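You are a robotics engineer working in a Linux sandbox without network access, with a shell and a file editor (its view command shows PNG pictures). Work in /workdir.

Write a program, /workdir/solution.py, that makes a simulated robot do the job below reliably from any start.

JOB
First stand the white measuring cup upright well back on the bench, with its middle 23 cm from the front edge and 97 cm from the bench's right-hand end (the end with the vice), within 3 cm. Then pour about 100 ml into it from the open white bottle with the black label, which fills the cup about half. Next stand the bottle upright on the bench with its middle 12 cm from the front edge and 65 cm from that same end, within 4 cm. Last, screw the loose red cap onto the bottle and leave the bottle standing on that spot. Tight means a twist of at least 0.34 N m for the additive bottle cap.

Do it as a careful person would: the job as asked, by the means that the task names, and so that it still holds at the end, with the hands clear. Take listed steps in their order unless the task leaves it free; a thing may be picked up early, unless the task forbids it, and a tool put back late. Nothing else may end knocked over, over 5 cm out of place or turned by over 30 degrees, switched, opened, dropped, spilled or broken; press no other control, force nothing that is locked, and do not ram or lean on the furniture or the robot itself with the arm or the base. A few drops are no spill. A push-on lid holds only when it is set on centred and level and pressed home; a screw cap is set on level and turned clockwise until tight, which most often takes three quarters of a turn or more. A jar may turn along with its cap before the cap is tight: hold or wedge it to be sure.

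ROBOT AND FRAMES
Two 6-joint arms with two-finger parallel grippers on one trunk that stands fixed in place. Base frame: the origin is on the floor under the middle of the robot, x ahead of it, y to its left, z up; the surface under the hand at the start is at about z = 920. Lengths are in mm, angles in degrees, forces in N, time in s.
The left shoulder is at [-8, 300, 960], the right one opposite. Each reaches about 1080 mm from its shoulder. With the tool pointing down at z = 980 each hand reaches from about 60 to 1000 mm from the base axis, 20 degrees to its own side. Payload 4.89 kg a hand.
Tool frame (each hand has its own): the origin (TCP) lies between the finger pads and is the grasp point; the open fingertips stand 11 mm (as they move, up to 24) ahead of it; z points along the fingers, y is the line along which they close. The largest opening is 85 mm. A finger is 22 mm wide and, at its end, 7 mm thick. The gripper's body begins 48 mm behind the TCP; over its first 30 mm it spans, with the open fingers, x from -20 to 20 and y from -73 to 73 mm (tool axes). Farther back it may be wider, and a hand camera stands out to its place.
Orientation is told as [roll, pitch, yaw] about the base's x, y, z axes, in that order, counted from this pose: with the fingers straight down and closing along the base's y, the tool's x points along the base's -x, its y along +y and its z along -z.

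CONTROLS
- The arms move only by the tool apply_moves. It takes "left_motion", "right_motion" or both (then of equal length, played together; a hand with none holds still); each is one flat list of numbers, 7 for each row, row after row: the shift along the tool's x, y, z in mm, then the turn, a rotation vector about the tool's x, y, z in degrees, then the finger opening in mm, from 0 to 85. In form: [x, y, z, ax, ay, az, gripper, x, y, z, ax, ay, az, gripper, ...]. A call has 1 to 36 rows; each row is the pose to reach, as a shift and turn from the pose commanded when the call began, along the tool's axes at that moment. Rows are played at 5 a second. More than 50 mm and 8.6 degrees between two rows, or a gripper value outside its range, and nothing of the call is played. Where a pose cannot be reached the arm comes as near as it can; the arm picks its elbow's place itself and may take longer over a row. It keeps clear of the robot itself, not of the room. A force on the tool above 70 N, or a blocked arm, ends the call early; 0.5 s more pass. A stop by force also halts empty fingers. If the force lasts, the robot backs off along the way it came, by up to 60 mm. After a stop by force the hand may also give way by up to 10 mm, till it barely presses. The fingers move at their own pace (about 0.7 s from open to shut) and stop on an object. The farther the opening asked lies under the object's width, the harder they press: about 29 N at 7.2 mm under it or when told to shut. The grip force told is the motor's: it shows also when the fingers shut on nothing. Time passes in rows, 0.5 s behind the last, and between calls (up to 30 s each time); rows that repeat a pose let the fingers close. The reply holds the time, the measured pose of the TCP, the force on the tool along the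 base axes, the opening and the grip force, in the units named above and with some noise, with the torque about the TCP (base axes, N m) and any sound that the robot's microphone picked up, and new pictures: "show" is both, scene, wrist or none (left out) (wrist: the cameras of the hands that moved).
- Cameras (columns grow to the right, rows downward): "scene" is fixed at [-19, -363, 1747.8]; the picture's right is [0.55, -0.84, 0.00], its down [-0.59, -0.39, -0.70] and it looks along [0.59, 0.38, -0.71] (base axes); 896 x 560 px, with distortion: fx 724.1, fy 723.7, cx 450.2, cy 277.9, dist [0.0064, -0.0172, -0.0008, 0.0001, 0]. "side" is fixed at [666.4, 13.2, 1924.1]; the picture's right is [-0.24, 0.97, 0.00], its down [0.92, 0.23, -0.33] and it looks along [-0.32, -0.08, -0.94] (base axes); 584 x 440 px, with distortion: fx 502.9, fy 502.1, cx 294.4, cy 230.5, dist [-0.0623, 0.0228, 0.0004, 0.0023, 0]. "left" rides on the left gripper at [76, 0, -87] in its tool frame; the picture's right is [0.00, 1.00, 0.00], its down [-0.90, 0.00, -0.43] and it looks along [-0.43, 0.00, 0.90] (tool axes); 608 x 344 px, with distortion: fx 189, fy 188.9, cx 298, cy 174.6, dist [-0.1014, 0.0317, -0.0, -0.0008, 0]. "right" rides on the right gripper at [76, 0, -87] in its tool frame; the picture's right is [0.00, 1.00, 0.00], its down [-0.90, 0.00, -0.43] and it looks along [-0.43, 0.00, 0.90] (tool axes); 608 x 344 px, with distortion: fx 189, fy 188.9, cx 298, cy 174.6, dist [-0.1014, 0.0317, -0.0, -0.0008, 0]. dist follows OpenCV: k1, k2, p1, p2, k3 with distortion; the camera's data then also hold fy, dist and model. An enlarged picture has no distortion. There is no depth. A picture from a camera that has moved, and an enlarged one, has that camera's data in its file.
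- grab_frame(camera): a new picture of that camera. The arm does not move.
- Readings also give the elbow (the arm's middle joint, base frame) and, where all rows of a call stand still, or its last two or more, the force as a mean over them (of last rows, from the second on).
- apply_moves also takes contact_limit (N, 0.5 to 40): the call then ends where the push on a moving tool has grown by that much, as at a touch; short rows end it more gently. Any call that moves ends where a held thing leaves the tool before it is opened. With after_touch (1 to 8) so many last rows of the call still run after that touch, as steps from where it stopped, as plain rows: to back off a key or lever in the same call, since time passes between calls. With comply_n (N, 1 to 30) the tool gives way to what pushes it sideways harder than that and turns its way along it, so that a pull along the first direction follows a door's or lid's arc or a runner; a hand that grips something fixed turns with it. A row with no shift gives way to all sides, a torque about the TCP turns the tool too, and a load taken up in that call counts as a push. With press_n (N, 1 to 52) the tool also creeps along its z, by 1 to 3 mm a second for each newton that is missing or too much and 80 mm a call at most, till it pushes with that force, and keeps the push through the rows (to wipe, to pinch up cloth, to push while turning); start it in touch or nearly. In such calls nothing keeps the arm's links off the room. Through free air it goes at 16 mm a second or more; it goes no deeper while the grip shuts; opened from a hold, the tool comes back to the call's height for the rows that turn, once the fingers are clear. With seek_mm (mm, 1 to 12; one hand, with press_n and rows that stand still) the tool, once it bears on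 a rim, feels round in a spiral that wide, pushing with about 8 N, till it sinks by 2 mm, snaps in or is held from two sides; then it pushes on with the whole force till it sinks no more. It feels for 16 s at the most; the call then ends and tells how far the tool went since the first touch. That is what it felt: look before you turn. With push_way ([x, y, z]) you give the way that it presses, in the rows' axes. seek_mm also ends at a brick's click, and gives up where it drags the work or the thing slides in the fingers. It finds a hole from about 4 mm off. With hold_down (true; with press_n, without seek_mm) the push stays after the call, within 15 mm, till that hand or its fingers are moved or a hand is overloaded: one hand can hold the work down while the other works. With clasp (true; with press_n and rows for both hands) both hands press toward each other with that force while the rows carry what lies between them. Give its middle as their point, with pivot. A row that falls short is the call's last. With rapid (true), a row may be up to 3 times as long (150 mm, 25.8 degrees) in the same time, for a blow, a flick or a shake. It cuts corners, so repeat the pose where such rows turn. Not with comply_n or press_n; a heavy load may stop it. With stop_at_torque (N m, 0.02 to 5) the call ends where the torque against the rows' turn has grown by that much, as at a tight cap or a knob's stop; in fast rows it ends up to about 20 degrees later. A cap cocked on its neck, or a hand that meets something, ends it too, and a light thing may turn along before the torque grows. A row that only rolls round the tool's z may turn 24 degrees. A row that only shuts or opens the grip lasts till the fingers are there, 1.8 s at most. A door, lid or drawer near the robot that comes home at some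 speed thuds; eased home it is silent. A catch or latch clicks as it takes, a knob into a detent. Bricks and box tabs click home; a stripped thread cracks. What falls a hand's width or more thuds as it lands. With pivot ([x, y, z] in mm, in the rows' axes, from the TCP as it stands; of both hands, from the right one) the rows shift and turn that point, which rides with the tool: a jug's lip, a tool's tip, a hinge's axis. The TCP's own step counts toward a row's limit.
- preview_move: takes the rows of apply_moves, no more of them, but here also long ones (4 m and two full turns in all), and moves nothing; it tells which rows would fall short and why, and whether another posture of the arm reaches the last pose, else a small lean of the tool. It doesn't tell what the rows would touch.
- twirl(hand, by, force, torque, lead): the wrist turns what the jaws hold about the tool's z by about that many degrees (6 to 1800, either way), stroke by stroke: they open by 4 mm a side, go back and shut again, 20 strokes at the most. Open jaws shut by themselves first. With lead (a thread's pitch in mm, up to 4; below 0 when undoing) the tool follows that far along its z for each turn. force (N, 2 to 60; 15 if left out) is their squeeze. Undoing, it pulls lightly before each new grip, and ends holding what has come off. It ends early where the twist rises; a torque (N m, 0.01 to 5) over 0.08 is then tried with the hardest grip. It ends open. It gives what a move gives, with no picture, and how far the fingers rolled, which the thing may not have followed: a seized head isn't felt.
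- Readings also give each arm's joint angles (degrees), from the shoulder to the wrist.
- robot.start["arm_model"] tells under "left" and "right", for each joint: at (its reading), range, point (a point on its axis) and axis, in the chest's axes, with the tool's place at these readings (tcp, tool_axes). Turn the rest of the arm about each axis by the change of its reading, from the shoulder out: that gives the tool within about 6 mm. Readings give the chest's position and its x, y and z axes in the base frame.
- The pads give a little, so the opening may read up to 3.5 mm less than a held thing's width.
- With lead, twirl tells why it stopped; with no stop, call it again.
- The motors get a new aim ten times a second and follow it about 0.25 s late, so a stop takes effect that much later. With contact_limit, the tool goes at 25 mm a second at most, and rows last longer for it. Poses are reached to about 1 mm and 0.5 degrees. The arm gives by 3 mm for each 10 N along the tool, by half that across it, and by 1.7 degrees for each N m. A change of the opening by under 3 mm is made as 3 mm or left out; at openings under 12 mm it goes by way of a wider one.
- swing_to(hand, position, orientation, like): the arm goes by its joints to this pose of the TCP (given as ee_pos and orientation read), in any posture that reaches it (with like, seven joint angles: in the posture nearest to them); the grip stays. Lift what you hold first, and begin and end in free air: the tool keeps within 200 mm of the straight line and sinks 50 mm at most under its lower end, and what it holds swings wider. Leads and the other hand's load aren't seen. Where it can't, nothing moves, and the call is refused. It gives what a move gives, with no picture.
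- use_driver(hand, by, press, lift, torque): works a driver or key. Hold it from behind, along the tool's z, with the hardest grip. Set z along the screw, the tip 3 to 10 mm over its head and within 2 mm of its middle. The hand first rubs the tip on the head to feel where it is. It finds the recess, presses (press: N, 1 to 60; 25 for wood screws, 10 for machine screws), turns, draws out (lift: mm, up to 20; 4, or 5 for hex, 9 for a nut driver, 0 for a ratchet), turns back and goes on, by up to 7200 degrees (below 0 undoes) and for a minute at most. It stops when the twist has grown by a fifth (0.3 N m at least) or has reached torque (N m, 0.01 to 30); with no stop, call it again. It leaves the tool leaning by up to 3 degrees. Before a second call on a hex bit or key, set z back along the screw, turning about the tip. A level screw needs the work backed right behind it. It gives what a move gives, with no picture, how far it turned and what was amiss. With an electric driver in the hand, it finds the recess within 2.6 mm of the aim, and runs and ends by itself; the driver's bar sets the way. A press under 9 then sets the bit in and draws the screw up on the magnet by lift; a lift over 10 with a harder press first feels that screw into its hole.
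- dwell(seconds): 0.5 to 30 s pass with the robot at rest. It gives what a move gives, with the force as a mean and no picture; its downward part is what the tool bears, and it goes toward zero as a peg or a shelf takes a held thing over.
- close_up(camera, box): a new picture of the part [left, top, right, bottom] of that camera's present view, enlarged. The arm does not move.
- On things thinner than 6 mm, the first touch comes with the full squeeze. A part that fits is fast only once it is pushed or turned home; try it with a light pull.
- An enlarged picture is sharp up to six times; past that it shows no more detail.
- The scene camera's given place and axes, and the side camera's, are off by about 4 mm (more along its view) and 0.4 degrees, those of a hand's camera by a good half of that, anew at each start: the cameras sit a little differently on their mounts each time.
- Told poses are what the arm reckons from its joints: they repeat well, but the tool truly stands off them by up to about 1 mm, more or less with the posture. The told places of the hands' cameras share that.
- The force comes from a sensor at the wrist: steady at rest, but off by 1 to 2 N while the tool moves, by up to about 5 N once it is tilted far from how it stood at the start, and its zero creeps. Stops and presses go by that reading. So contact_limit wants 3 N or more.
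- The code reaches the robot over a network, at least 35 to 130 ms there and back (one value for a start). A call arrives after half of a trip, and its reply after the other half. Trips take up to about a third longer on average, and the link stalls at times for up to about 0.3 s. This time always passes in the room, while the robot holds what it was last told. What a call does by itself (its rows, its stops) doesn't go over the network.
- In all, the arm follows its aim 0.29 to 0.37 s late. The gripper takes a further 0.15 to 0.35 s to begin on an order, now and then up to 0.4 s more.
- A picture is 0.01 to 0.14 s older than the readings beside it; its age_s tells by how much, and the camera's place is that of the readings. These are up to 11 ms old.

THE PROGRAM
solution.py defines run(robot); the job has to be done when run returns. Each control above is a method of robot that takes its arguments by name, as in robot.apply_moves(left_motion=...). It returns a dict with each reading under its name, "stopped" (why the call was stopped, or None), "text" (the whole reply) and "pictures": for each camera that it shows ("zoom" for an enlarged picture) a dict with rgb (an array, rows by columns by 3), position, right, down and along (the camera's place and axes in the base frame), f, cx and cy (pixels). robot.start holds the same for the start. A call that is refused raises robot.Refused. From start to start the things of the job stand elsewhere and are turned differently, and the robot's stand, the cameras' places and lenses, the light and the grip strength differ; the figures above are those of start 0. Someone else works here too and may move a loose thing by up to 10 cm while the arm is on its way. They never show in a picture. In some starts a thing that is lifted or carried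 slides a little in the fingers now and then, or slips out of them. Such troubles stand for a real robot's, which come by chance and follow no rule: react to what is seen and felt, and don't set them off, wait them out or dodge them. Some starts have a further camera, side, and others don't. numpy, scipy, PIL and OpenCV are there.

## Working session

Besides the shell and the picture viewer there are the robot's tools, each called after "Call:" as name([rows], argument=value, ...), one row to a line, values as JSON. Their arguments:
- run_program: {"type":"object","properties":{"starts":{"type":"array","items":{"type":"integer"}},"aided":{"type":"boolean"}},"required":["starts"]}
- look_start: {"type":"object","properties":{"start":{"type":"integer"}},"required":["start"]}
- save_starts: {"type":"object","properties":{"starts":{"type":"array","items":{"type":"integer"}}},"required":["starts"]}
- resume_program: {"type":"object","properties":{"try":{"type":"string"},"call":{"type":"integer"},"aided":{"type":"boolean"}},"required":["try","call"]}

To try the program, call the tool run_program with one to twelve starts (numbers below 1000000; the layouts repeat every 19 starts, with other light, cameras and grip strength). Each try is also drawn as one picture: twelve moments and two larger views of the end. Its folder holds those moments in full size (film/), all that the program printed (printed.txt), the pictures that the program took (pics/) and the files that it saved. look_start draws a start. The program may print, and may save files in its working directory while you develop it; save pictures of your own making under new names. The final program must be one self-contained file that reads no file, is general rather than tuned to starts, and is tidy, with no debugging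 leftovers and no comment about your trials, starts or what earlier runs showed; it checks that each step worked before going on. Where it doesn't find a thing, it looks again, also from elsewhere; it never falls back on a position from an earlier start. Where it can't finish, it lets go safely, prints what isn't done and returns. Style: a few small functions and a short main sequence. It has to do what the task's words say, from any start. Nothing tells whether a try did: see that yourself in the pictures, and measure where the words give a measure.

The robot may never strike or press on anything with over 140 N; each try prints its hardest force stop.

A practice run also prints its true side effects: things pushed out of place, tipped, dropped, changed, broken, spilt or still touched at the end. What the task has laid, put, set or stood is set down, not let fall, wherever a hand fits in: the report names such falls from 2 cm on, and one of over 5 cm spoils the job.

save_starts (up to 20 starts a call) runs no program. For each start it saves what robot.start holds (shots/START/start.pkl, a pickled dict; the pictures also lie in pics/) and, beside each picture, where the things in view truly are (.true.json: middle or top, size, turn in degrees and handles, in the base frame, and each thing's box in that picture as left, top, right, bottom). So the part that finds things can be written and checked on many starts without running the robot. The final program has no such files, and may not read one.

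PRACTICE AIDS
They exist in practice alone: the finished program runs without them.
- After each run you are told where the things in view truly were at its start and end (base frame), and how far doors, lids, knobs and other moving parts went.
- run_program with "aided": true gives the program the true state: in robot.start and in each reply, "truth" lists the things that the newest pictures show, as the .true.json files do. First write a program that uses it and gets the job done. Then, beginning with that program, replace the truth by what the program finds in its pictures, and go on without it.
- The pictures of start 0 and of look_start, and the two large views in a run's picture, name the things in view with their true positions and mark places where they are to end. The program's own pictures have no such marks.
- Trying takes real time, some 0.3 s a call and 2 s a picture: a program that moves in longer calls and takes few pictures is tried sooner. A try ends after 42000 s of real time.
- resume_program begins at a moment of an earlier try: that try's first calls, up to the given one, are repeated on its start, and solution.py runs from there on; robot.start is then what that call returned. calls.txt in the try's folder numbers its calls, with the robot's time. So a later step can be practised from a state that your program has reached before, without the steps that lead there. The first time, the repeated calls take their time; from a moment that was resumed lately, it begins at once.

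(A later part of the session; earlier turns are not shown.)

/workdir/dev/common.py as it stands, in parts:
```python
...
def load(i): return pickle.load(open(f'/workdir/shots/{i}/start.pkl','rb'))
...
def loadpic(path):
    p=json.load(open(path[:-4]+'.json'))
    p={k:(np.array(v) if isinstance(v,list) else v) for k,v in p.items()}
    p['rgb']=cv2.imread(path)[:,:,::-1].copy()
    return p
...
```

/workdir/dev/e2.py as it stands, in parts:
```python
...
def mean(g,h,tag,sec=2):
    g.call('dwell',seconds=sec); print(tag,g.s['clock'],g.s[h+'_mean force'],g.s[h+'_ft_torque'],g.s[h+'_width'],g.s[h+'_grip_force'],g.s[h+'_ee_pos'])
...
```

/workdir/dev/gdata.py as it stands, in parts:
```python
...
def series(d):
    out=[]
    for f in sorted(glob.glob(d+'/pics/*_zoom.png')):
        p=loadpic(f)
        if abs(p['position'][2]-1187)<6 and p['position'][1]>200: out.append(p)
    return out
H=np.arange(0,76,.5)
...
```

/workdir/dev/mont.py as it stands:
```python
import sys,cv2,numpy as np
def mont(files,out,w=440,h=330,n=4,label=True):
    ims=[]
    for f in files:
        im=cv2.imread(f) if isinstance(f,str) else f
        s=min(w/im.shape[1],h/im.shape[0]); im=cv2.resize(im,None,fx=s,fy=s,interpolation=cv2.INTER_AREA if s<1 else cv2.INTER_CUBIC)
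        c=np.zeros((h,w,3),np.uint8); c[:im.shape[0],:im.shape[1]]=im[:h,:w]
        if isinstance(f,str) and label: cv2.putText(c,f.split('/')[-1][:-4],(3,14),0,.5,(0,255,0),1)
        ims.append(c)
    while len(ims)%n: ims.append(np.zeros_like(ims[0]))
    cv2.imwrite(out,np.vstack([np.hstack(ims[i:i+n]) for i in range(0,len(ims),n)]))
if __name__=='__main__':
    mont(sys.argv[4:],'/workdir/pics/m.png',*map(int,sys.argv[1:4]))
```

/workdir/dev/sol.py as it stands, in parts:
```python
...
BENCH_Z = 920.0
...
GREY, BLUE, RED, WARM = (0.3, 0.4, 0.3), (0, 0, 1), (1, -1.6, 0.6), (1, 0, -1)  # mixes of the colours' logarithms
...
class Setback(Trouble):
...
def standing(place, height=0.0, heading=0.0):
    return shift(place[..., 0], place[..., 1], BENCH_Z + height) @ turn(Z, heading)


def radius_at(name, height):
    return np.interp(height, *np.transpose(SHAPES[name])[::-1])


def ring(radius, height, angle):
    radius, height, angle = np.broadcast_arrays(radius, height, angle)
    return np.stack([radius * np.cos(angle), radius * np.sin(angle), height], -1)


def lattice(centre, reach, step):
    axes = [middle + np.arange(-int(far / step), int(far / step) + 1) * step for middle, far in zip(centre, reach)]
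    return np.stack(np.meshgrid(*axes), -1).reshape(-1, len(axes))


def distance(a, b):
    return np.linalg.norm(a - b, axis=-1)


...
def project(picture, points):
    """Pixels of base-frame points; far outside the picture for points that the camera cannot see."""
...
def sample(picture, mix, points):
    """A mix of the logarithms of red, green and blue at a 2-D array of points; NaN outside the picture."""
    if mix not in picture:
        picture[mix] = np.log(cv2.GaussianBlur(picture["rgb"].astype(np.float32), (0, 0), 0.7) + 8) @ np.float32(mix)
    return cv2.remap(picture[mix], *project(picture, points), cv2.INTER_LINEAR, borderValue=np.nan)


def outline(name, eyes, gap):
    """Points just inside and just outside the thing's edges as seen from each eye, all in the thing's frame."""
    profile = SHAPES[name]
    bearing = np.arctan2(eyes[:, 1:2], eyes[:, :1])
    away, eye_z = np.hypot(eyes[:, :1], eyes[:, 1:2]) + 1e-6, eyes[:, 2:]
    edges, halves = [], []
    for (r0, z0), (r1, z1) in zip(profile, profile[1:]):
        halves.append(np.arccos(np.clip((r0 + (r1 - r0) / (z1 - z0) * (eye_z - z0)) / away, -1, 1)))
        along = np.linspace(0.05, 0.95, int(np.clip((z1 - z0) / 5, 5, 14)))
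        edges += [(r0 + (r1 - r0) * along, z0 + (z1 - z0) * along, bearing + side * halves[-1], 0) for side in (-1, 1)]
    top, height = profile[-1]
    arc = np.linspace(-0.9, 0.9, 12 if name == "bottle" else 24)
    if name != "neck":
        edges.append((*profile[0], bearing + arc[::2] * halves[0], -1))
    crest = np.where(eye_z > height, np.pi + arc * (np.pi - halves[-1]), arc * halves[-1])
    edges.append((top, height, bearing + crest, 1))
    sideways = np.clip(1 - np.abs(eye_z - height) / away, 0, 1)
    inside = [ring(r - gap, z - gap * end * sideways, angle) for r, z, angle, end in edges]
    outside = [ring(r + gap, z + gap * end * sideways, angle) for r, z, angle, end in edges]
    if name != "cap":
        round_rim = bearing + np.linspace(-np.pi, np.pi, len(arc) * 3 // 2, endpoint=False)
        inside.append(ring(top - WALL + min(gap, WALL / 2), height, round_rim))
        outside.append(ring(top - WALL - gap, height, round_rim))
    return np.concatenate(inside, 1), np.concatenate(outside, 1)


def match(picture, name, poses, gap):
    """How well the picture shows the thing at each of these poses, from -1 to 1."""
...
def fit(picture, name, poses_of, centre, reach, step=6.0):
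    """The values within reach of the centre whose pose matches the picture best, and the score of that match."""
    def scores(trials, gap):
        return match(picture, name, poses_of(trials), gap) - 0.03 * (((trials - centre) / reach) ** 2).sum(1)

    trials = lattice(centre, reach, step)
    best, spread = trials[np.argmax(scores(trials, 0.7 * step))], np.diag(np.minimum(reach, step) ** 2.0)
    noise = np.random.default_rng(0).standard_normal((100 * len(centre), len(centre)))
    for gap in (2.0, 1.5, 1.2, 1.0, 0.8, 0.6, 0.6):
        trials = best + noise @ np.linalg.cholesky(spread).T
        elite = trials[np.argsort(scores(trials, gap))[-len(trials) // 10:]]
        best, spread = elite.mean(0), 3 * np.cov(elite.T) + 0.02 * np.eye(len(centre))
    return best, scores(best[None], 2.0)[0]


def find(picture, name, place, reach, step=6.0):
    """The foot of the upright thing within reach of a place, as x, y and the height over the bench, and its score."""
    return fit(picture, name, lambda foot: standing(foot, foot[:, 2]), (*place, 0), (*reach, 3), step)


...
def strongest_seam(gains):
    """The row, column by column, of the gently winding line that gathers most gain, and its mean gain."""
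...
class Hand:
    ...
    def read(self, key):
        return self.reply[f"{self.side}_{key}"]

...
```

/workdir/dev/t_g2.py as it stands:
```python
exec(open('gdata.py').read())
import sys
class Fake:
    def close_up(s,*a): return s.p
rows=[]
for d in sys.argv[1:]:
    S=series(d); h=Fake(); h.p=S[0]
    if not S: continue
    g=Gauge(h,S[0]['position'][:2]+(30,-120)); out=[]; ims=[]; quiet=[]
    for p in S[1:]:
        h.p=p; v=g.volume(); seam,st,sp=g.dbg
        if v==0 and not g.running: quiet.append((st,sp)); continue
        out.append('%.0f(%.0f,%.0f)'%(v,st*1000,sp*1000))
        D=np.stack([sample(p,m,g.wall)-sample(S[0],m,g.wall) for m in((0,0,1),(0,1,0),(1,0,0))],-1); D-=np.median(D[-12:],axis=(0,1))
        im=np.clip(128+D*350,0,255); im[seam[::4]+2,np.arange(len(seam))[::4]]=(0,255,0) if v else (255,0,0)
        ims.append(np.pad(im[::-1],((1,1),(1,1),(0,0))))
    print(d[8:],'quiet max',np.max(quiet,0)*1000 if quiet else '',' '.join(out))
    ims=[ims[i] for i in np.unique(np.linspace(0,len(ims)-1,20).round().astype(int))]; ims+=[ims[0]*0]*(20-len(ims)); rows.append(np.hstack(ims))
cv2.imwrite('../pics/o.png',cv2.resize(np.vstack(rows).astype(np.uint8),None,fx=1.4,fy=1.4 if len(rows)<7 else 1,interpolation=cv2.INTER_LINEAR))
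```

View /workdir/pics/m.png

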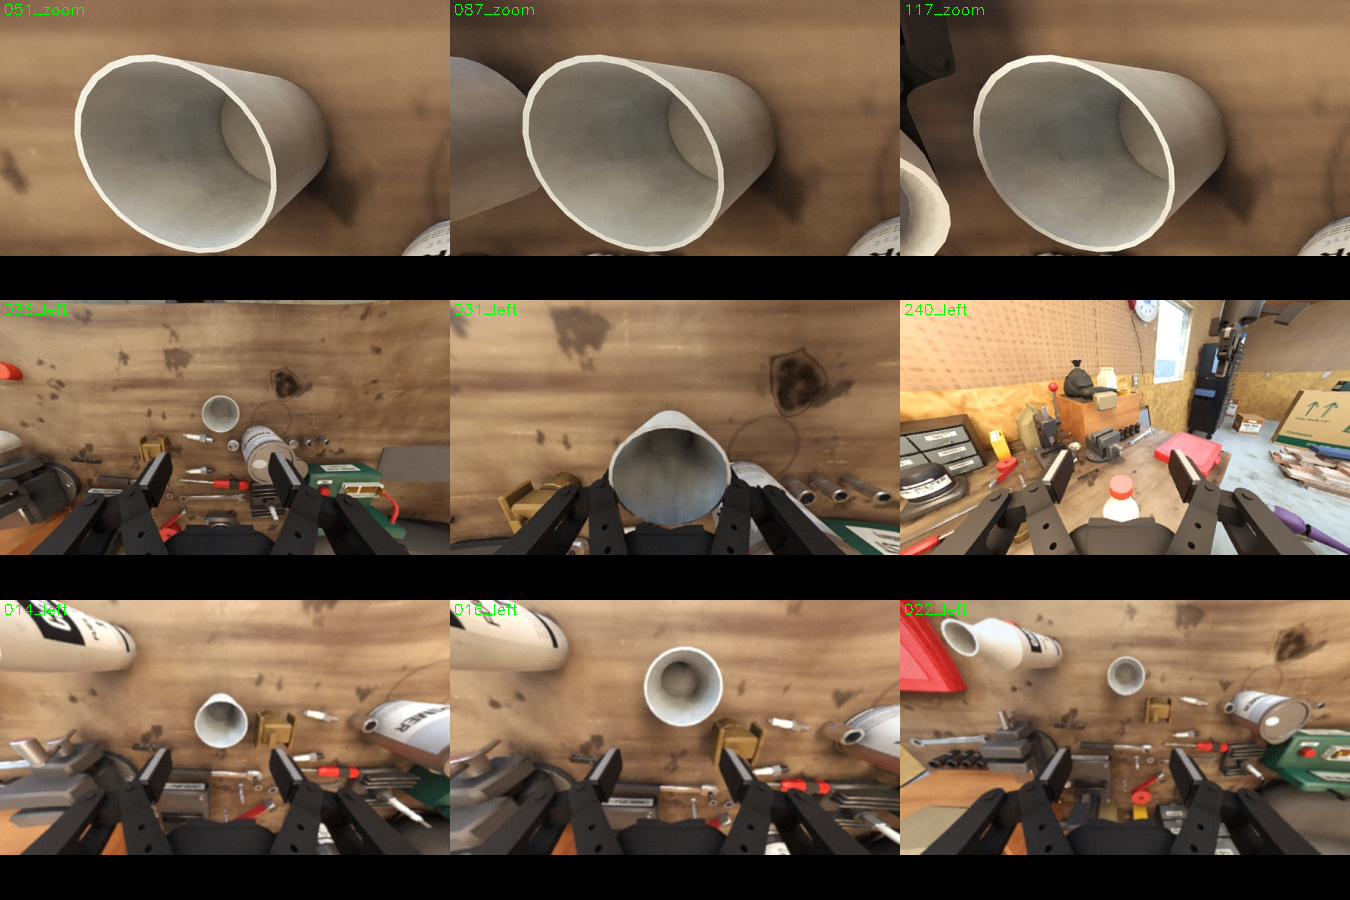

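```bash
cd /workdir; cat runs/015_start35/pics/036_left.json | cut -c1-600; echo; cat dev/common.py | head -40; cat dev/gdata.py; cat dev/sol.py > solution.py; cat >> solution.py <<'EOF'

def run(robot):
    r = robot.dwell(seconds=0.5); print(r['left_ee_pos'], r['left_joint angles'])
    r = robot.apply_moves(left_motion=[0,0,-22.5,0,0,0,85, 0,0,-45,0,0,0,85, 0,0,-85,0,0,0,85, 0,0,-125,0,0,0,85]); print(r['text'][:330])
    r = robot.dwell(seconds=0.5); print(r['left_ee_pos'], r['left_joint angles'])
EOF
```

```text
{"position": [556.3, 200.2, 1267.2], "right": [-0.0037, 1.0, -0.0012], "down": [0.9555, 0.0039, 0.2949], "along": [0.2949, -0.0, -0.9555], "f": 189.0, "cx": 298.0, "cy": 174.6, "fy": 188.9, "dist": [-0.1014, 0.0317, -0.0, -0.0008, 0], "model": "radial", "age_s": 0.098}

import pickle,json,numpy as np,cv2
np.set_printoptions(precision=2,suppress=True,linewidth=160)
def load(i): return pickle.load(open(f'/workdir/shots/{i}/start.pkl','rb'))
def truth(i):
    s=load(i);T={}
    for c in s['pictures']:
        for t in json.load(open(f'/workdir/shots/{i}/pics/000_{c}.true.json'))['things']:
            if 'centre' in t or t['name'] not in T: T[t['name']]=t
    return T
def loadpic(path):
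    p=json.load(open(path[:-4]+'.json'))
    p={k:(np.array(v) if isinstance(v,list) else v) for k,v in p.items()}
    p['rgb']=cv2.imread(path)[:,:,::-1].copy()
    return p
def project(p,P):
    d=np.asarray(P,float)-p['position']
    z=d@p['along']; x=d@p['right']/z; y=d@p['down']/z
    k1,k2,p1,p2,k3=p.get('dist',np.zeros(5))
    r=x*x+y*y; g=1+r*(k1+r*(k2+r*k3))
    u=x*g+2*p1*x*y+p2*(r+2*x*x); v=y*g+p1*(r+2*y*y)+2*p2*x*y
    out=np.stack([u*p['f']+p['cx'],v*p.get('fy',p['f'])+p['cy']],-1)
    out[z<=1]=-1000
    return out
def ortho(p,z=920,x=(250,900),y=(-900,600),res=1):
    X,Y=np.meshgrid(np.arange(x[1],x[0],-res),np.arange(y[1],y[0],-res),indexing='ij')
    uv=project(p,np.stack([X,Y,X*0+z],-1)).astype(np.float32)
    return cv2.remap(p['rgb'],uv[...,0],uv[...,1],cv2.INTER_CUBIC)
import glob
def logs(pat='/workdir/runs/00[78]*'):
    for d in sorted(glob.glob(pat)): yield d.split('start')[-1],pickle.load(open(d+'/log.pkl','rb'))
from common import loadpic
import glob,json
exec(open('sol.py').read())
np.set_printoptions(precision=1,suppress=True,linewidth=200)
def series(d):
    out=[]
    for f in sorted(glob.glob(d+'/pics/*_zoom.png')):
        p=loadpic(f)
        if abs(p['position'][2]-1187)<6 and p['position'][1]>200: out.append(p)
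    return out
H=np.arange(0,76,.5)
def unroll(d):
    S=series(d); c=S[0]['position'][:2]+(30,-120)
    foot,sc=find([S[0]],'cup',c,(12,12),3)
    b=np.arctan2(*(foot[:2]-S[0]['position'][:2])[::-1])+np.radians(np.arange(-66,67,2))
    wall=ring(Gauge.radius(H[:,None]),H[:,None],b)+foot+BENCH_Z*Z
    return np.array([np.stack([sample(p,m,wall) for m in((1,0,0),(0,1,0),(0,0,1))],-1) for p in S])
```

Call:
resume_program(try="015_start23", call=14)

```text
start 23: the program ran to its end; ended at 22 s after 3 calls; force stops 0; side effects: none; picture: runs/016_start23/film.png
truly, at the start (base frame, mm): measuring cup middle [673.0, -51.0, 960.0], turned 10.0 degrees; long workbench top [830.0, 450.0, 920.0], turned -180.0 degrees; additive bottle middle [568.0, -224.0, 1020.0], turned -107.0 degrees; additive bottle cap middle [520.0, -300.0, 929.0], turned 180.0 degrees; carburettor middle [700.0, 40.0, 949.0], turned -90.0 degrees; spark plug middle [683.0, 142.0, 930.0], turned -100.0 degrees
truly, at the end (base frame, mm): measuring cup middle [619.0, -40.0, 960.0], turned 11.0 degrees; long workbench top [830.0, 450.0, 920.0], turned -180.0 degrees; additive bottle middle [568.0, -224.0, 1020.0], turned -107.0 degrees; carburettor middle [700.0, 40.0, 949.0], turned -90.0 degrees; ratchet middle [826.0, -62.0, 934.0], turned -93.0 degrees; piece of chain middle [760.0, -200.0, 925.0], turned -95.0 degrees; chain splitter ram middle [950.0, -150.0, 1087.0], slid to -0.0 (shut 0.0, open 28.0); bolt middle [875.0, -1.0, 945.0], turned -90.0 degrees; spark plug middle [683.0, 142.0, 930.0], turned -100.0 degrees; bench vice screw handle middle [708.0, -314.0, 1001.0], turned to 840.0 degrees (shut 0.0, open 4800.0); chain splitter lever middle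 [961.0, -199.0, 1164.0], turned to -0.0 degrees (shut 0.0, open 70.0); sooty spark plug middle [783.0, 142.0, 930.0], turned -85.0 degrees; nut middle [876.0, 44.0, 925.0], turned -90.0 degrees; bench vice jaw middle [785.0, -320.0, 999.0], slid to 14.0 (shut 0.0, open 80.0); socket case lid middle [538.0, -610.0, 956.0], turned to -0.0 degrees (shut 0.0, open 115.0); socket middle [694.0, 230.0, 938.0], turned -88.0 degrees
truly, parts that move: bench vice screw handle turns from 0 (shut) to 4800 (open) degrees: 840 at the start, 840 to 840 on the way, 840 at the end; bench vice jaw slides from 0 (shut) to 80 (open) mm: 14 at the start, 14 to 14 on the way, 14 at the end; chain splitter lever turns from 0 (shut) to 70 (open) degrees: -0 at the start, -0 to -0 on the way, -0 at the end; chain splitter ram slides from 0 (shut) to 28 (open) mm: -0 at the start, -0 to -0 on the way, -0 at the end; socket case lid turns from 0 (shut) to 115 (open) degrees: -0 at the start, -0 to -0 on the way, -0 at the end; spark test button slides from 0 (shut) to 5 (open) mm: -0 at the start, -0 to -0 on the way, -0 at the end
[669.0, -51.9, 1044.7] [27.8, 38.8, 0.0, 51.9, 90.9, 90.2, 27.8]
clock: 21.3
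left_ee_pos: [669.3, -51.1, 1169.4]
left_orientation: [0.0, -0.4, 0.0]
left_ft_force: [-0.2, -0.2, -0.2]
left_ft_torque: [0.03, -0.04, 0.01]
left_width: 85.2
left_grip_force: 0.2
left_joint angles: [27.7, 43.4, 0.0, 25.4, 69.1, 90.2, 27.8]
left_elbow: [315.1, 278.0, 1269.0]
right_ee_pos: [500.0, -579.9, 1299.0]
right
[669.3, -51.1, 1169.2] [27.7, 43.5, 0.0, 25.2, 68.9, 90.2, 27.8]
```

```bash
cd /workdir/dev; cat > sdata.py <<'EOF'
from common import loadpic
import glob,re,pickle,numpy as np
def pictures(d):
    calls=[int(l.split()[0]) for l in open(d+'/calls.txt') if 'grab_frame' in l or 'close_up' in l]
    files=[f for f in sorted(glob.glob(d+'/pics/*.png')) if not f.split('/')[-1].startswith('000')]
    assert len(calls)==len(files),(d,len(calls),len(files))
    return dict(zip(calls,files))
def cases(pat):
    out=[];surveys=[]
    for d in sorted(glob.glob(pat)):
        try: P=pictures(d); L=open(d+'/out.txt').read()
        except Exception as e: print(d,e); continue
        capped=False
        for l in L.splitlines():
            if 'tighten True' in l: capped=True
            m=re.match(r'\[(\d+) \S+ fit sight (\w+) \[(.*?)\] (\S+) err \[(.*?)\] tilt \S+/(\d+)',l)
            if m and int(m.group(6))<3:
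                est=np.array(m.group(3).split(),float); err=np.array(m.group(5).split(),float)
                out.append((P[int(m.group(1))],m.group(2),(est-err)[:2],capped))
            m=re.match(r'\[(\d+) \S+ search (\w+) \[(.*?)\] (\S+) \[(.*?)\]',l)
            if m:
                n=int(m.group(1)); ks=[k for k in P if k<=n][-4:]
                surveys.append(([P[k] for k in ks],m.group(2),np.array(m.group(3).split(),float)-np.array(m.group(5).split(),float),capped))
    return out,surveys
if __name__=='__main__':
    a,b=cases('../runs/01[015]_*'); print(len(a),len(b)); pickle.dump((a,b),open('cases.pkl','wb'))
EOF
python3 sdata.py; cat > t_sight.py <<'EOF'
import sys,pickle,time,collections
from common import loadpic
from multiprocessing import Pool
exec(open('sol.py').read())
cv2.setNumThreads(1)
exec(sys.argv[1] if len(sys.argv)>1 else '')
A,B=pickle.load(open('cases.pkl','rb'))
A=[a for a in A if not a[3]]
def one(i):
    f,name,t,c=A[i]; p=loadpic(f); rng=np.random.default_rng(i); out=[]
    for k in range(3):
        t0=time.process_time(); foot,s=find(p,name,t+rng.uniform(-60,60,2),(132,132)); out.append((i,distance(foot[:2],t),s,time.process_time()-t0))
    return out
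with Pool(4) as pool: R=np.array([r for rs in pool.map(one,range(len(A))) for r in rs])
for name in ('cup','bottle','cap'):
    r=R[[A[int(i)][1]==name for i in R[:,0]]]; bad=r[:,1]>8
    print(name,len(r),'bad',bad.sum(),'err mean %.1f max %.1f'%(r[~bad,1].mean(),r[~bad,1].max()),'score pct',np.round(np.percentile(r[~bad,2],[0,2,10,50]),2),'t%.2f'%r[:,3].mean(), sorted({A[int(i)][0][8:].replace('/pics','') for i in r[bad,0]})[:6])
EOF
nproc; export OMP_NUM_THREADS=1 OPENBLAS_NUM_THREADS=1; time python3 t_sight.py
```

```text
397 82
2
cup 450 bad 11 err mean 1.9 max 7.5 score pct [0.5  0.58 0.67 0.75] t0.08 ['015_start23/016_left.png', '015_start23/022_left.png', '015_start35/036_left.png', '015_start51/016_left.png']
bottle 531 bad 16 err mean 2.9 max 7.7 score pct [0.36 0.38 0.44 0.63] t0.07 ['015_start48/180_right.png', '015_start50/224_left.png', '015_start50/228_left.png', '015_start51/052_right.png', '015_start51/061_right.png', '015_start51/184_right.png']
cap 159 bad 0 err mean 3.4 max 6.2 score pct [0.46 0.5  0.6  0.83] t0.04 []
real	0m43.455s
user	1m13.733s
sys	0m11.141s
```

```bash
cd /workdir/dev; python3 - <<'EOF'
s = open('sol.py').read()
def rep(a, b):
    global s
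    assert s.count(a) == 1, (s.count(a), a)
    s = s.replace(a, b)
rep('''    trials = lattice(centre, reach, step)
    best, spread = trials[np.argmax(scores(trials, 0.7 * step))], np.diag(np.minimum(reach, step) ** 2.0)
    noise = np.random.default_rng(0).standard_normal((100 * len(centre), len(centre)))
    for gap in (2.0, 1.5, 1.2, 1.0, 0.8, 0.6, 0.6):
        trials = best + noise @ np.linalg.cholesky(spread).T
        elite = trials[np.argsort(scores(trials, gap))[-len(trials) // 10:]]
        best, spread = elite.mean(0), 3 * np.cov(elite.T) + 0.02 * np.eye(len(centre))
''', '''    def finest(trials, gap, count):
        return trials[np.argsort(scores(trials, gap))[-count:]]

    size, cell, random = len(centre), np.minimum(reach, step), np.random.default_rng(0)
    seeds = np.repeat(finest(lattice(centre, reach, step), 0.7 * step, 80), 20, 0)
    best, spread = finest(seeds + random.uniform(-0.6, 0.6, seeds.shape) * cell, 2.0, 1)[0], np.diag(cell ** 2 / 4)
    noise = random.standard_normal((100 * size, size))
    for gap in (2.0, 1.5, 1.2, 1.0, 0.8, 0.6, 0.6):
        elite = finest(best + noise @ np.linalg.cholesky(spread).T, gap, 10 * size)
        best, spread = elite.mean(0), 3 * np.cov(elite.T) + 0.02 * np.eye(size)
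''')
open('sol.py', 'w').write(s)
EOF
export OMP_NUM_THREADS=1 OPENBLAS_NUM_THREADS=1; python3 t_sight.py;  python3 t_sight.py "BLUE=(-0.5,0,1.4)"; python3 t_sight.py "BLUE=(-1.0,0,1.6)"
```

```text
cup 450 bad 9 err mean 1.9 max 7.5 score pct [0.54 0.58 0.67 0.75] t0.11 ['015_start23/016_left.png', '015_start23/022_left.png', '015_start51/016_left.png']
bottle 531 bad 18 err mean 2.9 max 7.7 score pct [0.36 0.38 0.44 0.63] t0.10 ['010_start41/107_left.png', '015_start50/224_left.png', '015_start50/228_left.png', '015_start51/052_right.png', '015_start51/061_right.png', '015_start51/184_right.png']
cap 159 bad 0 err mean 3.4 max 6.1 score pct [0.46 0.5  0.6  0.83] t0.05 []
cup 450 bad 9 err mean 1.9 max 7.5 score pct [0.54 0.57 0.65 0.73] t0.10 ['015_start23/016_left.png', '015_start23/022_left.png', '015_start51/016_left.png']
bottle 531 bad 18 err mean 2.9 max 7.7 score pct [0.38 0.39 0.46 0.64] t0.09 ['010_start41/107_left.png', '015_start50/224_left.png', '015_start50/228_left.png', '015_start51/052_right.png', '015_start51/061_right.png', '015_start51/184_right.png']
cap 159 bad 0 err mean 3.4 max 6.1 score pct [0.46 0.5  0.6  0.83] t0.05 []
cup 450 bad 9 err mean 2.0 max 7.6 score pct [0.5  0.54 0.61 0.68] t0.11 ['015_start23/016_left.png', '015_start23/022_left.png', '015_start51/016_left.png']
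bottle 531 bad 17 err mean 2.9 max 8.0 score pct [0.41 0.42 0.47 0.63] t0.10 ['010_start41/107_left.png', '015_start50/224_left.png', '015_start50/228_left.png', '015_start51/052_right.png', '015_start51/061_right.png', '015_start51/184_right.png']
cap 159 bad 0 err mean 3.4 max 6.1 score pct [0.46 0.5  0.6  0.83] t0.05 []
```

```bash
cd /workdir/dev; cat > t_bad.py <<'EOF'
import sys,pickle
from common import loadpic
from mont import mont
exec(open('sol.py').read())
A,B=pickle.load(open('cases.pkl','rb')); ims=[]
for key in sys.argv[1:]:
    f,name,t,c=[a for a in A if key.replace('/','/pics/') in a[0]][0]; p=loadpic(f)
    g,s=find(p,name,t,(132,132)); l,sl=find(p,name,t,(12,12),2)
    print(key,name,t,'global',g.round(1),round(s,2),'local',l.round(1),round(sl,2),p['position'])
    im=cv2.resize(p['rgb'][:,:,::-1],None,fx=3,fy=3,interpolation=cv2.INTER_CUBIC)
    for at,col in ((t,(0,255,0)),(g,(0,0,255))):
        P=standing(at); ins,_=outline(name,(p['position']-P[:3,3])[None],0.01)
        u,v=project(p,ins[0]+P[:3,3])
        for a,b in zip(u,v): cv2.circle(im,(int(a*3+1),int(b*3+1)),2,col,-1)
    u,v=project(p,np.array([*t,980])); u=int(np.clip(u*3,330,im.shape[1]-330)); v=int(np.clip(v*3,300,im.shape[0]-300))
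    ims.append(im[v-300:v+300,u-330:u+330])
mont(ims,'/workdir/pics/m.png',440,400,3)
EOF
python3 t_bad.py 015_start23/016_left 015_start23/022_left 015_start51/016_left 010_start41/107_left 015_start50/224_left 015_start51/052_right
```

```text
015_start23/016_left cup [619. -40.] global [585.9  -7.5  -0.1] 0.39 local [615.4 -40.4   0.2] 0.2 [ 592.9  -52.  1131.2]
015_start23/022_left cup [619. -40.] global [573.7   6.2   0.1] 0.33 local [614.5 -41.2  -0.3] 0.15 [ 593.5  -49.3 1290.2]
015_start51/016_left cup [655. 129.] global [649.2 114.5  -2.5] 0.85 local [649.2 114.5  -2.5] 0.8 [ 566.    98.2 1131.4]
010_start41/107_left bottle [ 501. -124.] global [ 505.  -131.3   -1.5] 0.7 local [ 504.6 -131.    -1.5] 0.69 [ 366.4   11.2 1110.7]
015_start50/224_left bottle [ 500. -121.] global [ 506.7 -126.9    0.1] 0.64 local [ 506.3 -126.6    0.5] 0.63 [ 365.3   13.2 1320.3]
015_start51/052_right bottle [644. -42.] global [635.9 -43.4  -0.3] 0.8 local [636.2 -43.4  -0.5] 0.78 [ 455.7  -36.4 1304.9]
```

View /workdir/pics/m.png

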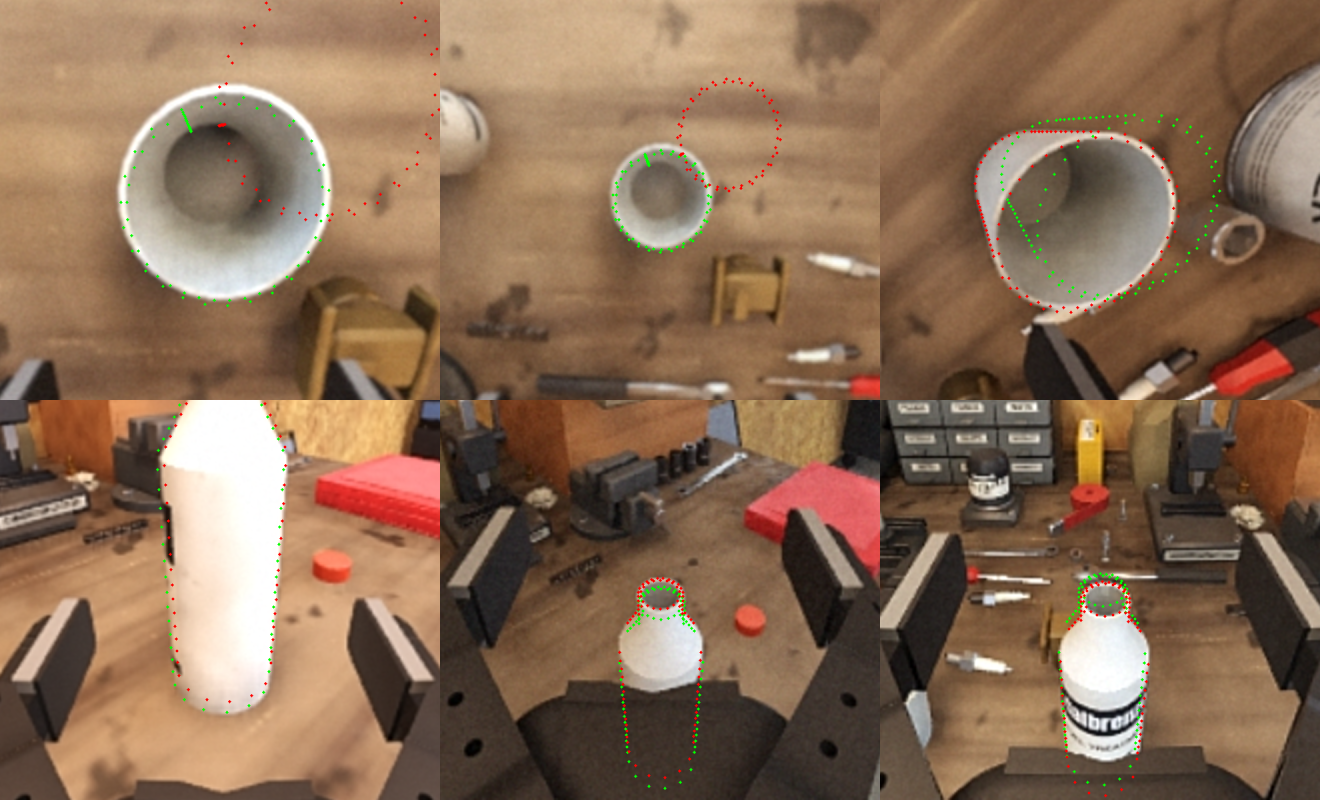

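```bash
cd /workdir/dev; python3 - <<'EOF'
s = open('sol.py').read()
def rep(a, b):
    global s
    assert s.count(a) == 1, (s.count(a), a)
    s = s.replace(a, b)
rep('''        along = np.linspace(0.05, 0.95, int(np.clip((z1 - z0) / 5, 5, 14)))
        edges += [(r0 + (r1 - r0) * along, z0 + (z1 - z0) * along, bearing + side * halves[-1], 0) for side in (-1, 1)]
''', '''        steps = np.linspace(0.05, 0.95, int(np.clip((z1 - z0) / 5, 5, 14)))
        end_on = np.sin(halves[-1]) < 0.3  # seen from above, only the wider end stands out
        along, angle = np.where(end_on, r1 >= r0, steps), np.where(end_on, np.pi * steps, halves[-1])
        edges += [(r0 + (r1 - r0) * along, z0 + (z1 - z0) * along, bearing + side * angle, 0) for side in (-1, 1)]
''')
open('sol.py', 'w').write(s)
t = open('t_sight.py').read().replace('bad=r[:,1]>8','bad=r[:,1]>16'); open('t_sight.py','w').write(t)
EOF
cat > t_surv.py <<'EOF'
import sys,pickle,time
from common import loadpic
from multiprocessing import Pool
exec(open('sol.py').read())
cv2.setNumThreads(1)
exec(sys.argv[1] if len(sys.argv)>1 else '')
A,B=pickle.load(open('cases.pkl','rb'))
def one(i):
    fs,name,t,c=B[i]; P=[loadpic(f) for f in fs]
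    guesses=[find(p,name,np.array([600,-90.]),(200,500))[0][:2] for p in P]
    sc=[np.mean(sorted(find(p,name,g,(18,18))[1] for p in P)[-2:]) for g in guesses]
    ok=[distance(g,t)<25 for g in guesses]
    return name+('+' if c and name=='bottle' else ''),max([s for s,o in zip(sc,ok) if o],default=0),max([s for s,o in zip(sc,ok) if not o],default=0),sum(ok)
with Pool(2) as pool: R=pool.map(one,range(len(B)))
for n in ('cup','bottle','bottle+','cap'):
    r=np.array([x[1:] for x in R if x[0]==n]); print(n,'true',np.sort(r[:,0]).round(2)[:10],'false',np.sort(r[:,1]).round(2)[-4:],'votes',np.bincount(r[:,2].astype(int)))
EOF
export OMP_NUM_THREADS=1 OPENBLAS_NUM_THREADS=1; python3 t_sight.py;  python3 t_surv.py; python3 t_surv.py "BLUE=(-0.5,0,1.4)"
```

```text
cup 450 bad 0 err mean 2.0 max 15.7 score pct [0.5  0.58 0.67 0.75] t0.10 []
bottle 531 bad 0 err mean 3.1 max 9.2 score pct [0.36 0.38 0.45 0.63] t0.10 []
cap 159 bad 0 err mean 3.4 max 6.1 score pct [0.46 0.5  0.6  0.83] t0.05 []
cup true [0.51 0.54 0.54 0.54 0.54 0.56 0.57 0.59 0.59 0.6 ] false [0.34 0.35 0.35 0.4 ] votes [ 0  0  0 16 10]
bottle true [0.51 0.51 0.58 0.67 0.68 0.69 0.7  0.71 0.74 0.74] false [0.32 0.32 0.33 0.35] votes [ 0  0  0 14  6]
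bottle+ true [0.   0.   0.24 0.26 0.29 0.34 0.35 0.37 0.42 0.45] false [0.29 0.3  0.31 0.38] votes [ 2  2 11  1]
cap true [0.4  0.43 0.44 0.48 0.52 0.54 0.6  0.61 0.61 0.63] false [0.37 0.37 0.37 0.39] votes [ 0  0  2  6 12]
cup true [0.5  0.54 0.54 0.54 0.55 0.55 0.57 0.57 0.59 0.59] false [0.35 0.36 0.37 0.4 ] votes [ 0  0  0 16 10]
bottle true [0.49 0.5  0.59 0.68 0.7  0.72 0.73 0.74 0.75 0.75] false [0.34 0.35 0.35 0.35] votes [ 0  0  1 13  6]
bottle+ true [0.   0.25 0.27 0.32 0.34 0.4  0.4  0.42 0.46 0.47] false [0.31 0.31 0.33 0.38] votes [ 1  3 11  1]
cap true [0.4  0.43 0.44 0.48 0.52 0.54 0.6  0.61 0.61 0.63] false [0.37 0.37 0.37 0.39] votes [ 0  0  2  6 12]
```

```bash
cd /workdir/dev; export OMP_NUM_THREADS=1; for f in 051 087 092 117; do cut -c1-330 ../runs/015_start35/pics/${f}_zoom.json; echo; done; python3 t_g2.py ../runs/015_start{35,37,23,48,49,50,51,52} | cut -c1-420
```

```text
{"position": [575.7, 326.0, 1186.9], "right": [-0.0012, 1.0, 0.0059], "down": [0.9027, -0.0015, 0.4302], "along": [0.4302, 0.0059, -0.9027], "f": 658.2, "cx": 700.1, "cy": 396.8, "age_s": 0.122}

{"position": [572.6, 326.1, 1186.8], "right": [-0.0015, 1.0, 0.0004], "down": [0.8988, 0.0012, 0.4382], "along": [0.4382, 0.001, -0.8988], "f": 659.0, "cx": 694.8, "cy": 393.3, "age_s": 0.093}

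{"position": [572.6, 326.0, 1186.8], "right": [-0.0014, 1.0, 0.0004], "down": [0.8988, 0.0011, 0.4382], "along": [0.4382, 0.001, -0.8988], "f": 659.0, "cx": 694.8, "cy": 393.3, "age_s": 0.106}

{"position": [572.7, 326.0, 1186.8], "right": [-0.0013, 1.0, 0.0004], "down": [0.8988, 0.001, 0.4382], "along": [0.4382, 0.0009, -0.8988], "f": 659.0, "cx": 694.8, "cy": 393.3, "age_s": 0.094}

015_start35 quiet max  0(20,9) 0(19,8) 0(20,9) 0(20,8) 0(20,9) 0(20,8) 0(25,9) 0(20,8) 0(22,9) 0(19,9)
015_start37 quiet max [8.5 0. ] 0(13,21) 0(24,14) 0(20,40) 14(40,33) 14(62,20) 22(74,71) 27(73,64) 34(75,48) 48(76,96) 60(75,169) 70(76,123) 68(77,71) 83(78,75) 80(75,95) 89(76,76) 97(80,9) 94(78,28)
015_start23 quiet max [14.8  0. ] 0(18,88) 0(17,19) 0(21,17) 0(23,103) 14(28,39) 18(65,68) 33(74,88) 37(75,70) 38(75,92) 46(73,71) 58(72,147) 70(73,90) 78(76,57) 78(77,81) 86(74,113) 93(76,65) 93(79,97) 96(76,123) 109(80,2) 106(79,20)
015_start48 quiet max [14.4  0. ] 0(19,50) 0(19,30) 0(23,118) 0(23,54) 18(40,53) 28(72,91) 31(73,73) 38(69,160) 48(72,106) 57(74,118) 66(75,90) 78(73,65) 87(74,53) 91(79,29) 97(74,97) 103(78,9) 101(79,25)
015_start49 quiet max [8.4 0. ] 0(10,8) 0(18,62) 0(13,26) 0(18,15) 18(30,27) 21(71,29) 22(63,69) 35(76,63) 49(76,71) 54(78,47) 64(75,82) 72(77,61) 83(77,50) 89(76,124) 87(76,80) 100(78,23) 107(80,5) 106(79,20)
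015_start50 quiet max [24.7  0.3] 16(26,0) 18(26,0) 18(29,0) 16(27,0) 17(26,0) 16(25,0) 17(26,0) 19(27,0) 18(28,46) 0(23,17) 24(26,49) 14(26,14) 14(30,44) 12(26,59) 14(42,49) 18(45,89) 16(73,88) 27(74,74) 34(75,118) 42(76,81) 55(71,100) 68(74,134) 74(78,40) 80(72,133) 82(77,104) 85(78,62) 93(78,110) 94(78,43) 100(77,9) 101(76,16) 99(79,28)
015_start51 quiet max [13.5  0. ] 0(15,7) 0(21,12) 0(17,21) 0(18,18) 14(62,38) 22(72,62) 33(71,27) 43(74,50) 50(78,31) 62(74,113) 70(77,57) 78(76,64) 86(75,62) 96(77,38) 100(80,17) 97(79,25)
015_start52 quiet max [10.2  2.1] 0(15,23) 13(28,28) 31(56,70) 27(76,49) 35(78,44) 46(76,38) 57(75,66) 64(77,37) 78(74,62) 87(79,33) 90(76,54) 96(77,58) 100(80,17) 100(78,28)
```

View /workdir/pics/o.png

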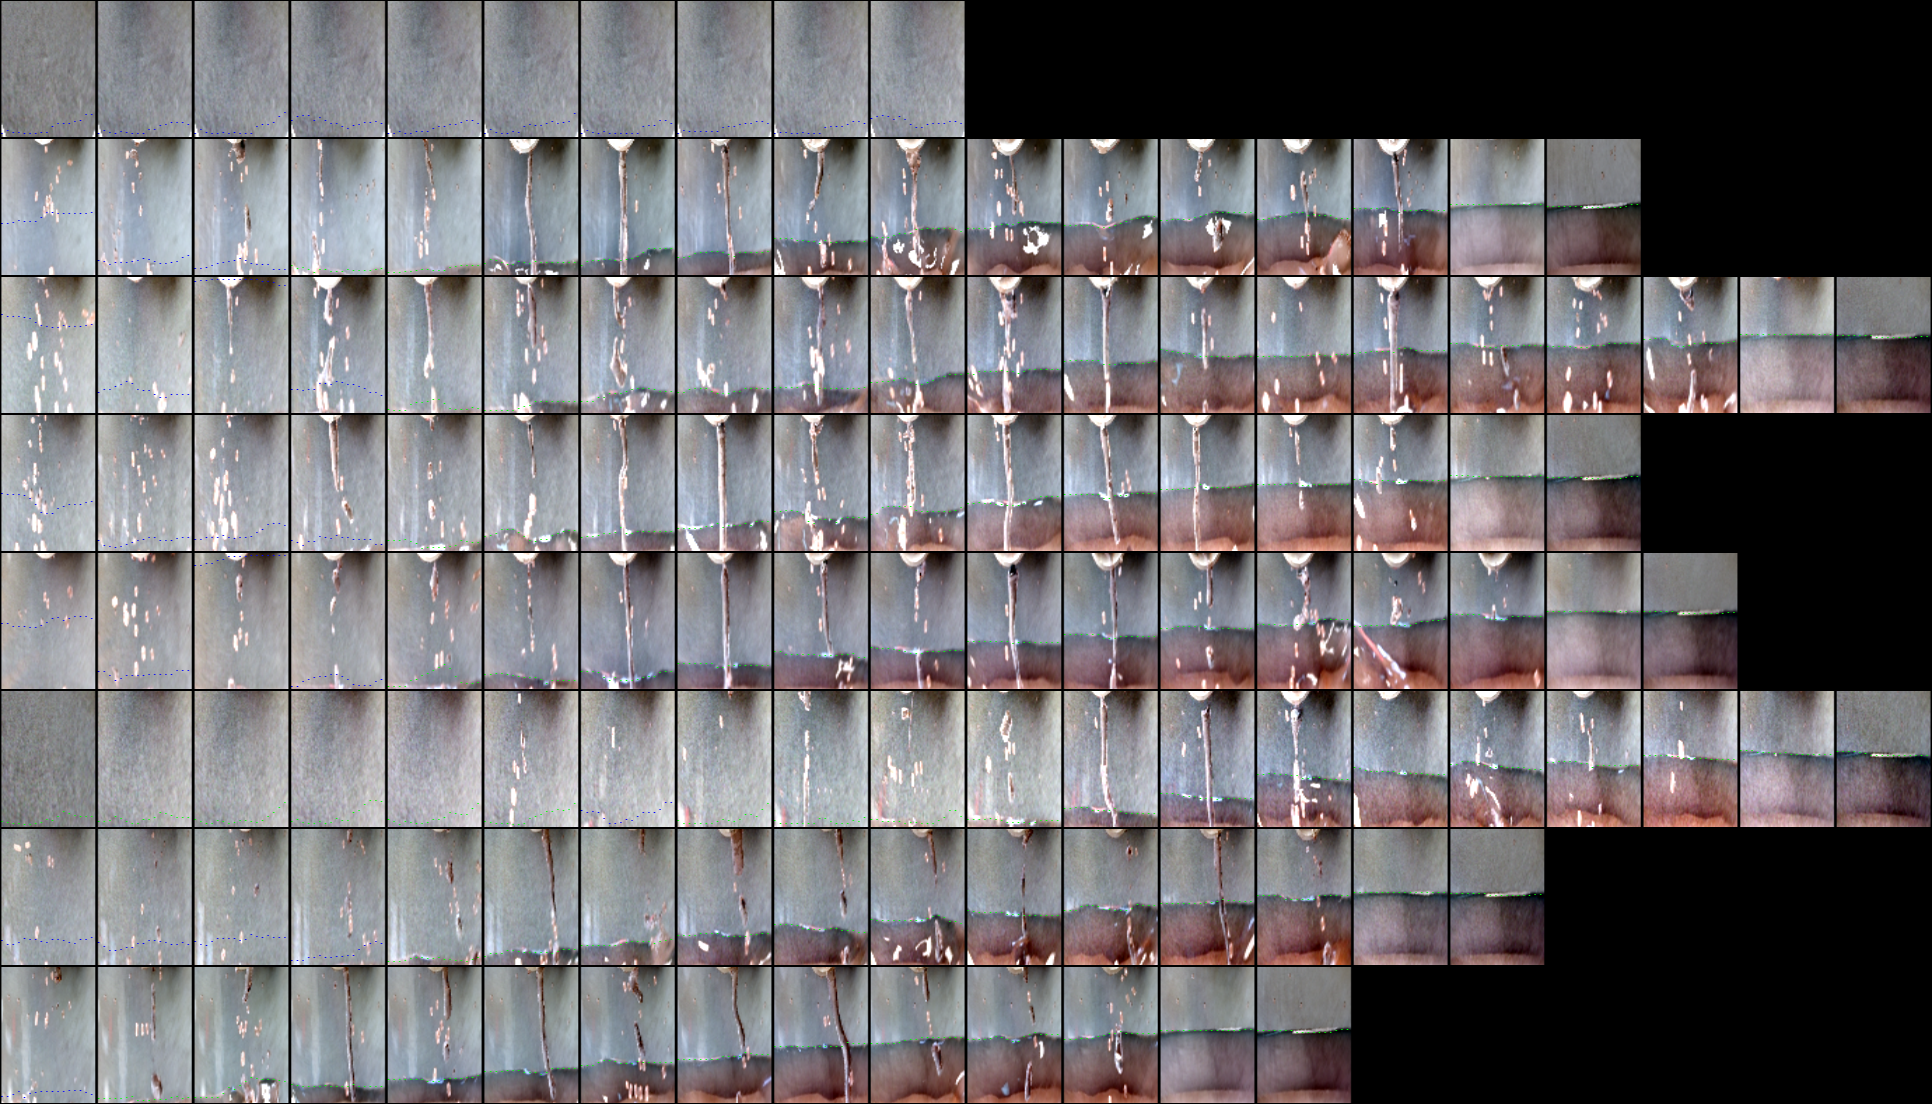

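```bash
cd /workdir/dev; export OMP_NUM_THREADS=1; for s in 50 49 52; do grep -e "vol " -e "tip " ../runs/015_start$s/out.txt | awk '{if($3=="tip")printf "%s:",$4; else printf "%d%s ", $4, ($5?"*":"")} END{print ""}'; done
cat > t_g3.py <<'EOF'
exec(open('gdata.py').read())
import sys,pickle
out={}
for d in sorted(glob.glob('../runs/0*')):
    try: S=series(d)
    except Exception: continue
    if len(S)<8: continue
    place=S[0]['position'][:2]+(30,-120); foot,sc=find(S[0],'cup',place,(12,12),3)
    b=np.arctan2(*(foot[:2]-S[0]['position'][:2])[::-1])+np.radians(np.arange(-60,61,2)); h=np.arange(8,74,.5)[:,None]
    wall=ring(radius_at('cup',h)-2,h,b)+foot+BENCH_Z*Z
    out[d[8:]]=np.array([sample(p,GREY,wall) for p in S])
pickle.dump(out,open('walls.pkl','wb')); print(len(out))
EOF
python3 t_g3.py; cat > t_g4.py <<'EOF'
exec(open('gdata.py').read())
import sys,pickle
W=pickle.load(open('walls.pkl','rb')); H=np.arange(8,74,.5)
for k in (1,3,5):
  print('blur',k)
  for d,w in W.items():
    r=[]
    for im in w[1:]:
        c=np.nan_to_num(im-w[0]); sp=np.mean(np.abs(c-cv2.blur(c,(9,9)))[:-30]>0.1); c=cv2.blur(c,(k,2))
        seam,st=strongest_seam(np.clip(c[4:]-c[:-4],-0.02,0.08)); r.append((np.median(H[seam+2]),st*1000,sp*1000))
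    r=np.array(r); first=np.argmax(r[:,2]>3) if (r[:,2]>3).any() else len(r); wet=np.nonzero(r[:,1]>50)[0]; wet=wet[0] if len(wet) else len(r)
    print('  %s dry %.0f/%.1f drops %s wet>=%.0f'%(d[1:].replace('_start','_'),r[:max(first,1),1].max(),r[:max(first,1),2].max(),' '.join('%.0f@%.0f'%(s,h) for h,s,_ in r[first:wet+1] if s>24),r[wet:,1].min() if wet<len(r) else 0)) if k==3 else print(' %.0f/%.0f'%(r[:max(first,1),1].max(),r[wet:,1].min() if wet<len(r) else 0),end='')
  print()
EOF
python3 t_g4.py | cut -c1-300
```

```text
15 56.0:0 58.0:0 60.0:0 62.0:0 64.0:0 66.0:0 68.0:16 67.9:15 69.9:0 71.9:0 73.9:35 72.0:0 74.0:0 76.0:17 75.7:0 77.7:0 79.7:16 79.5:15 81.5:16* 82.2:0* 82.9:22* 82.3:14* 83.0:16* 83.7:34* 83.5:14* 84.2:17* 84.9:15* 85.6:24* 86.1:34* 86.6:41* 87.2:54* 87.4:68* 87.0:73* 87.4:79* 87.7:81* 88.1:84* 88.5:92* 80.5:94* 80.5:101* 72.5:101* 0.0:98* 
0 56.0:0 58.0:0 60.0:0 62.0:0 64.0:0 66.0:0 68.0:0 70.0:0 72.0:0 74.0:0 76.0:0 78.0:0 80.0:0 82.0:0* 82.7:0* 83.4:0* 84.1:0* 84.8:17* 84.7:21* 85.4:22* 86.1:35* 86.5:49* 86.8:54* 87.5:64* 87.8:72* 88.1:83* 87.9:88* 88.2:87* 88.8:99* 80.8:107* 0.0:105* 
0 56.0:0 58.0:0 60.0:0 62.0:0 64.0:0 66.0:0 68.0:0 70.0:0 72.0:0 74.0:0 76.0:0 78.0:0 80.0:0 82.0:0 84.0:0* 84.7:13* 85.1:30* 85.2:27* 85.9:35* 86.6:46* 87.2:56* 87.6:64* 88.1:77* 87.9:87* 87.8:90* 88.2:95* 80.2:99* 0.0:99* 
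15
blur 1
 14/72 13/60 13/25 13/71 20/50 22/66 9/0 15/71 20/0 7/74 13/68 9/62 26/51 15/72 10/50
blur 3
  04_1 dry 13/0.0 drops 73@21 wet>=72
  09_21 dry 14/0.5 drops 32@71 67@18 wet>=61
  09_23 dry 12/0.0 drops 27@72 32@70 67@17 wet>=23
  11_21 dry 14/0.0 drops 39@10 73@10 wet>=73
  11_23 dry 21/0.6 drops 52@10 wet>=52
  11_35 dry 20/0.5 drops 25@17 29@12 67@10 wet>=67
  11_37 dry 9/0.0 drops  wet>=0
  15_23 dry 14/0.0 drops 24@72 48@11 75@17 wet>=71
  15_35 dry 18/0.0 drops  wet>=0
  15_37 dry 7/0.0 drops 24@12 25@12 39@14 76@12 wet>=75
  15_48 dry 12/0.0 drops 28@18 30@12 71@14 wet>=71
  15_49 dry 8/0.0 drops 26@42 27@11 68@12 wet>=64
  15_50 dry 23/1.0 drops 31@28 32@18 52@10 wet>=52
  15_51 dry 13/0.0 drops 45@10 76@12 wet>=74
  15_52 dry 11/2.4 drops 52@14 wet>=52

blur 5
 12/73 16/59 11/22 16/73 23/51 18/69 8/0 13/72 17/0 7/74 11/71 8/65 21/52 12/75 10/57
```

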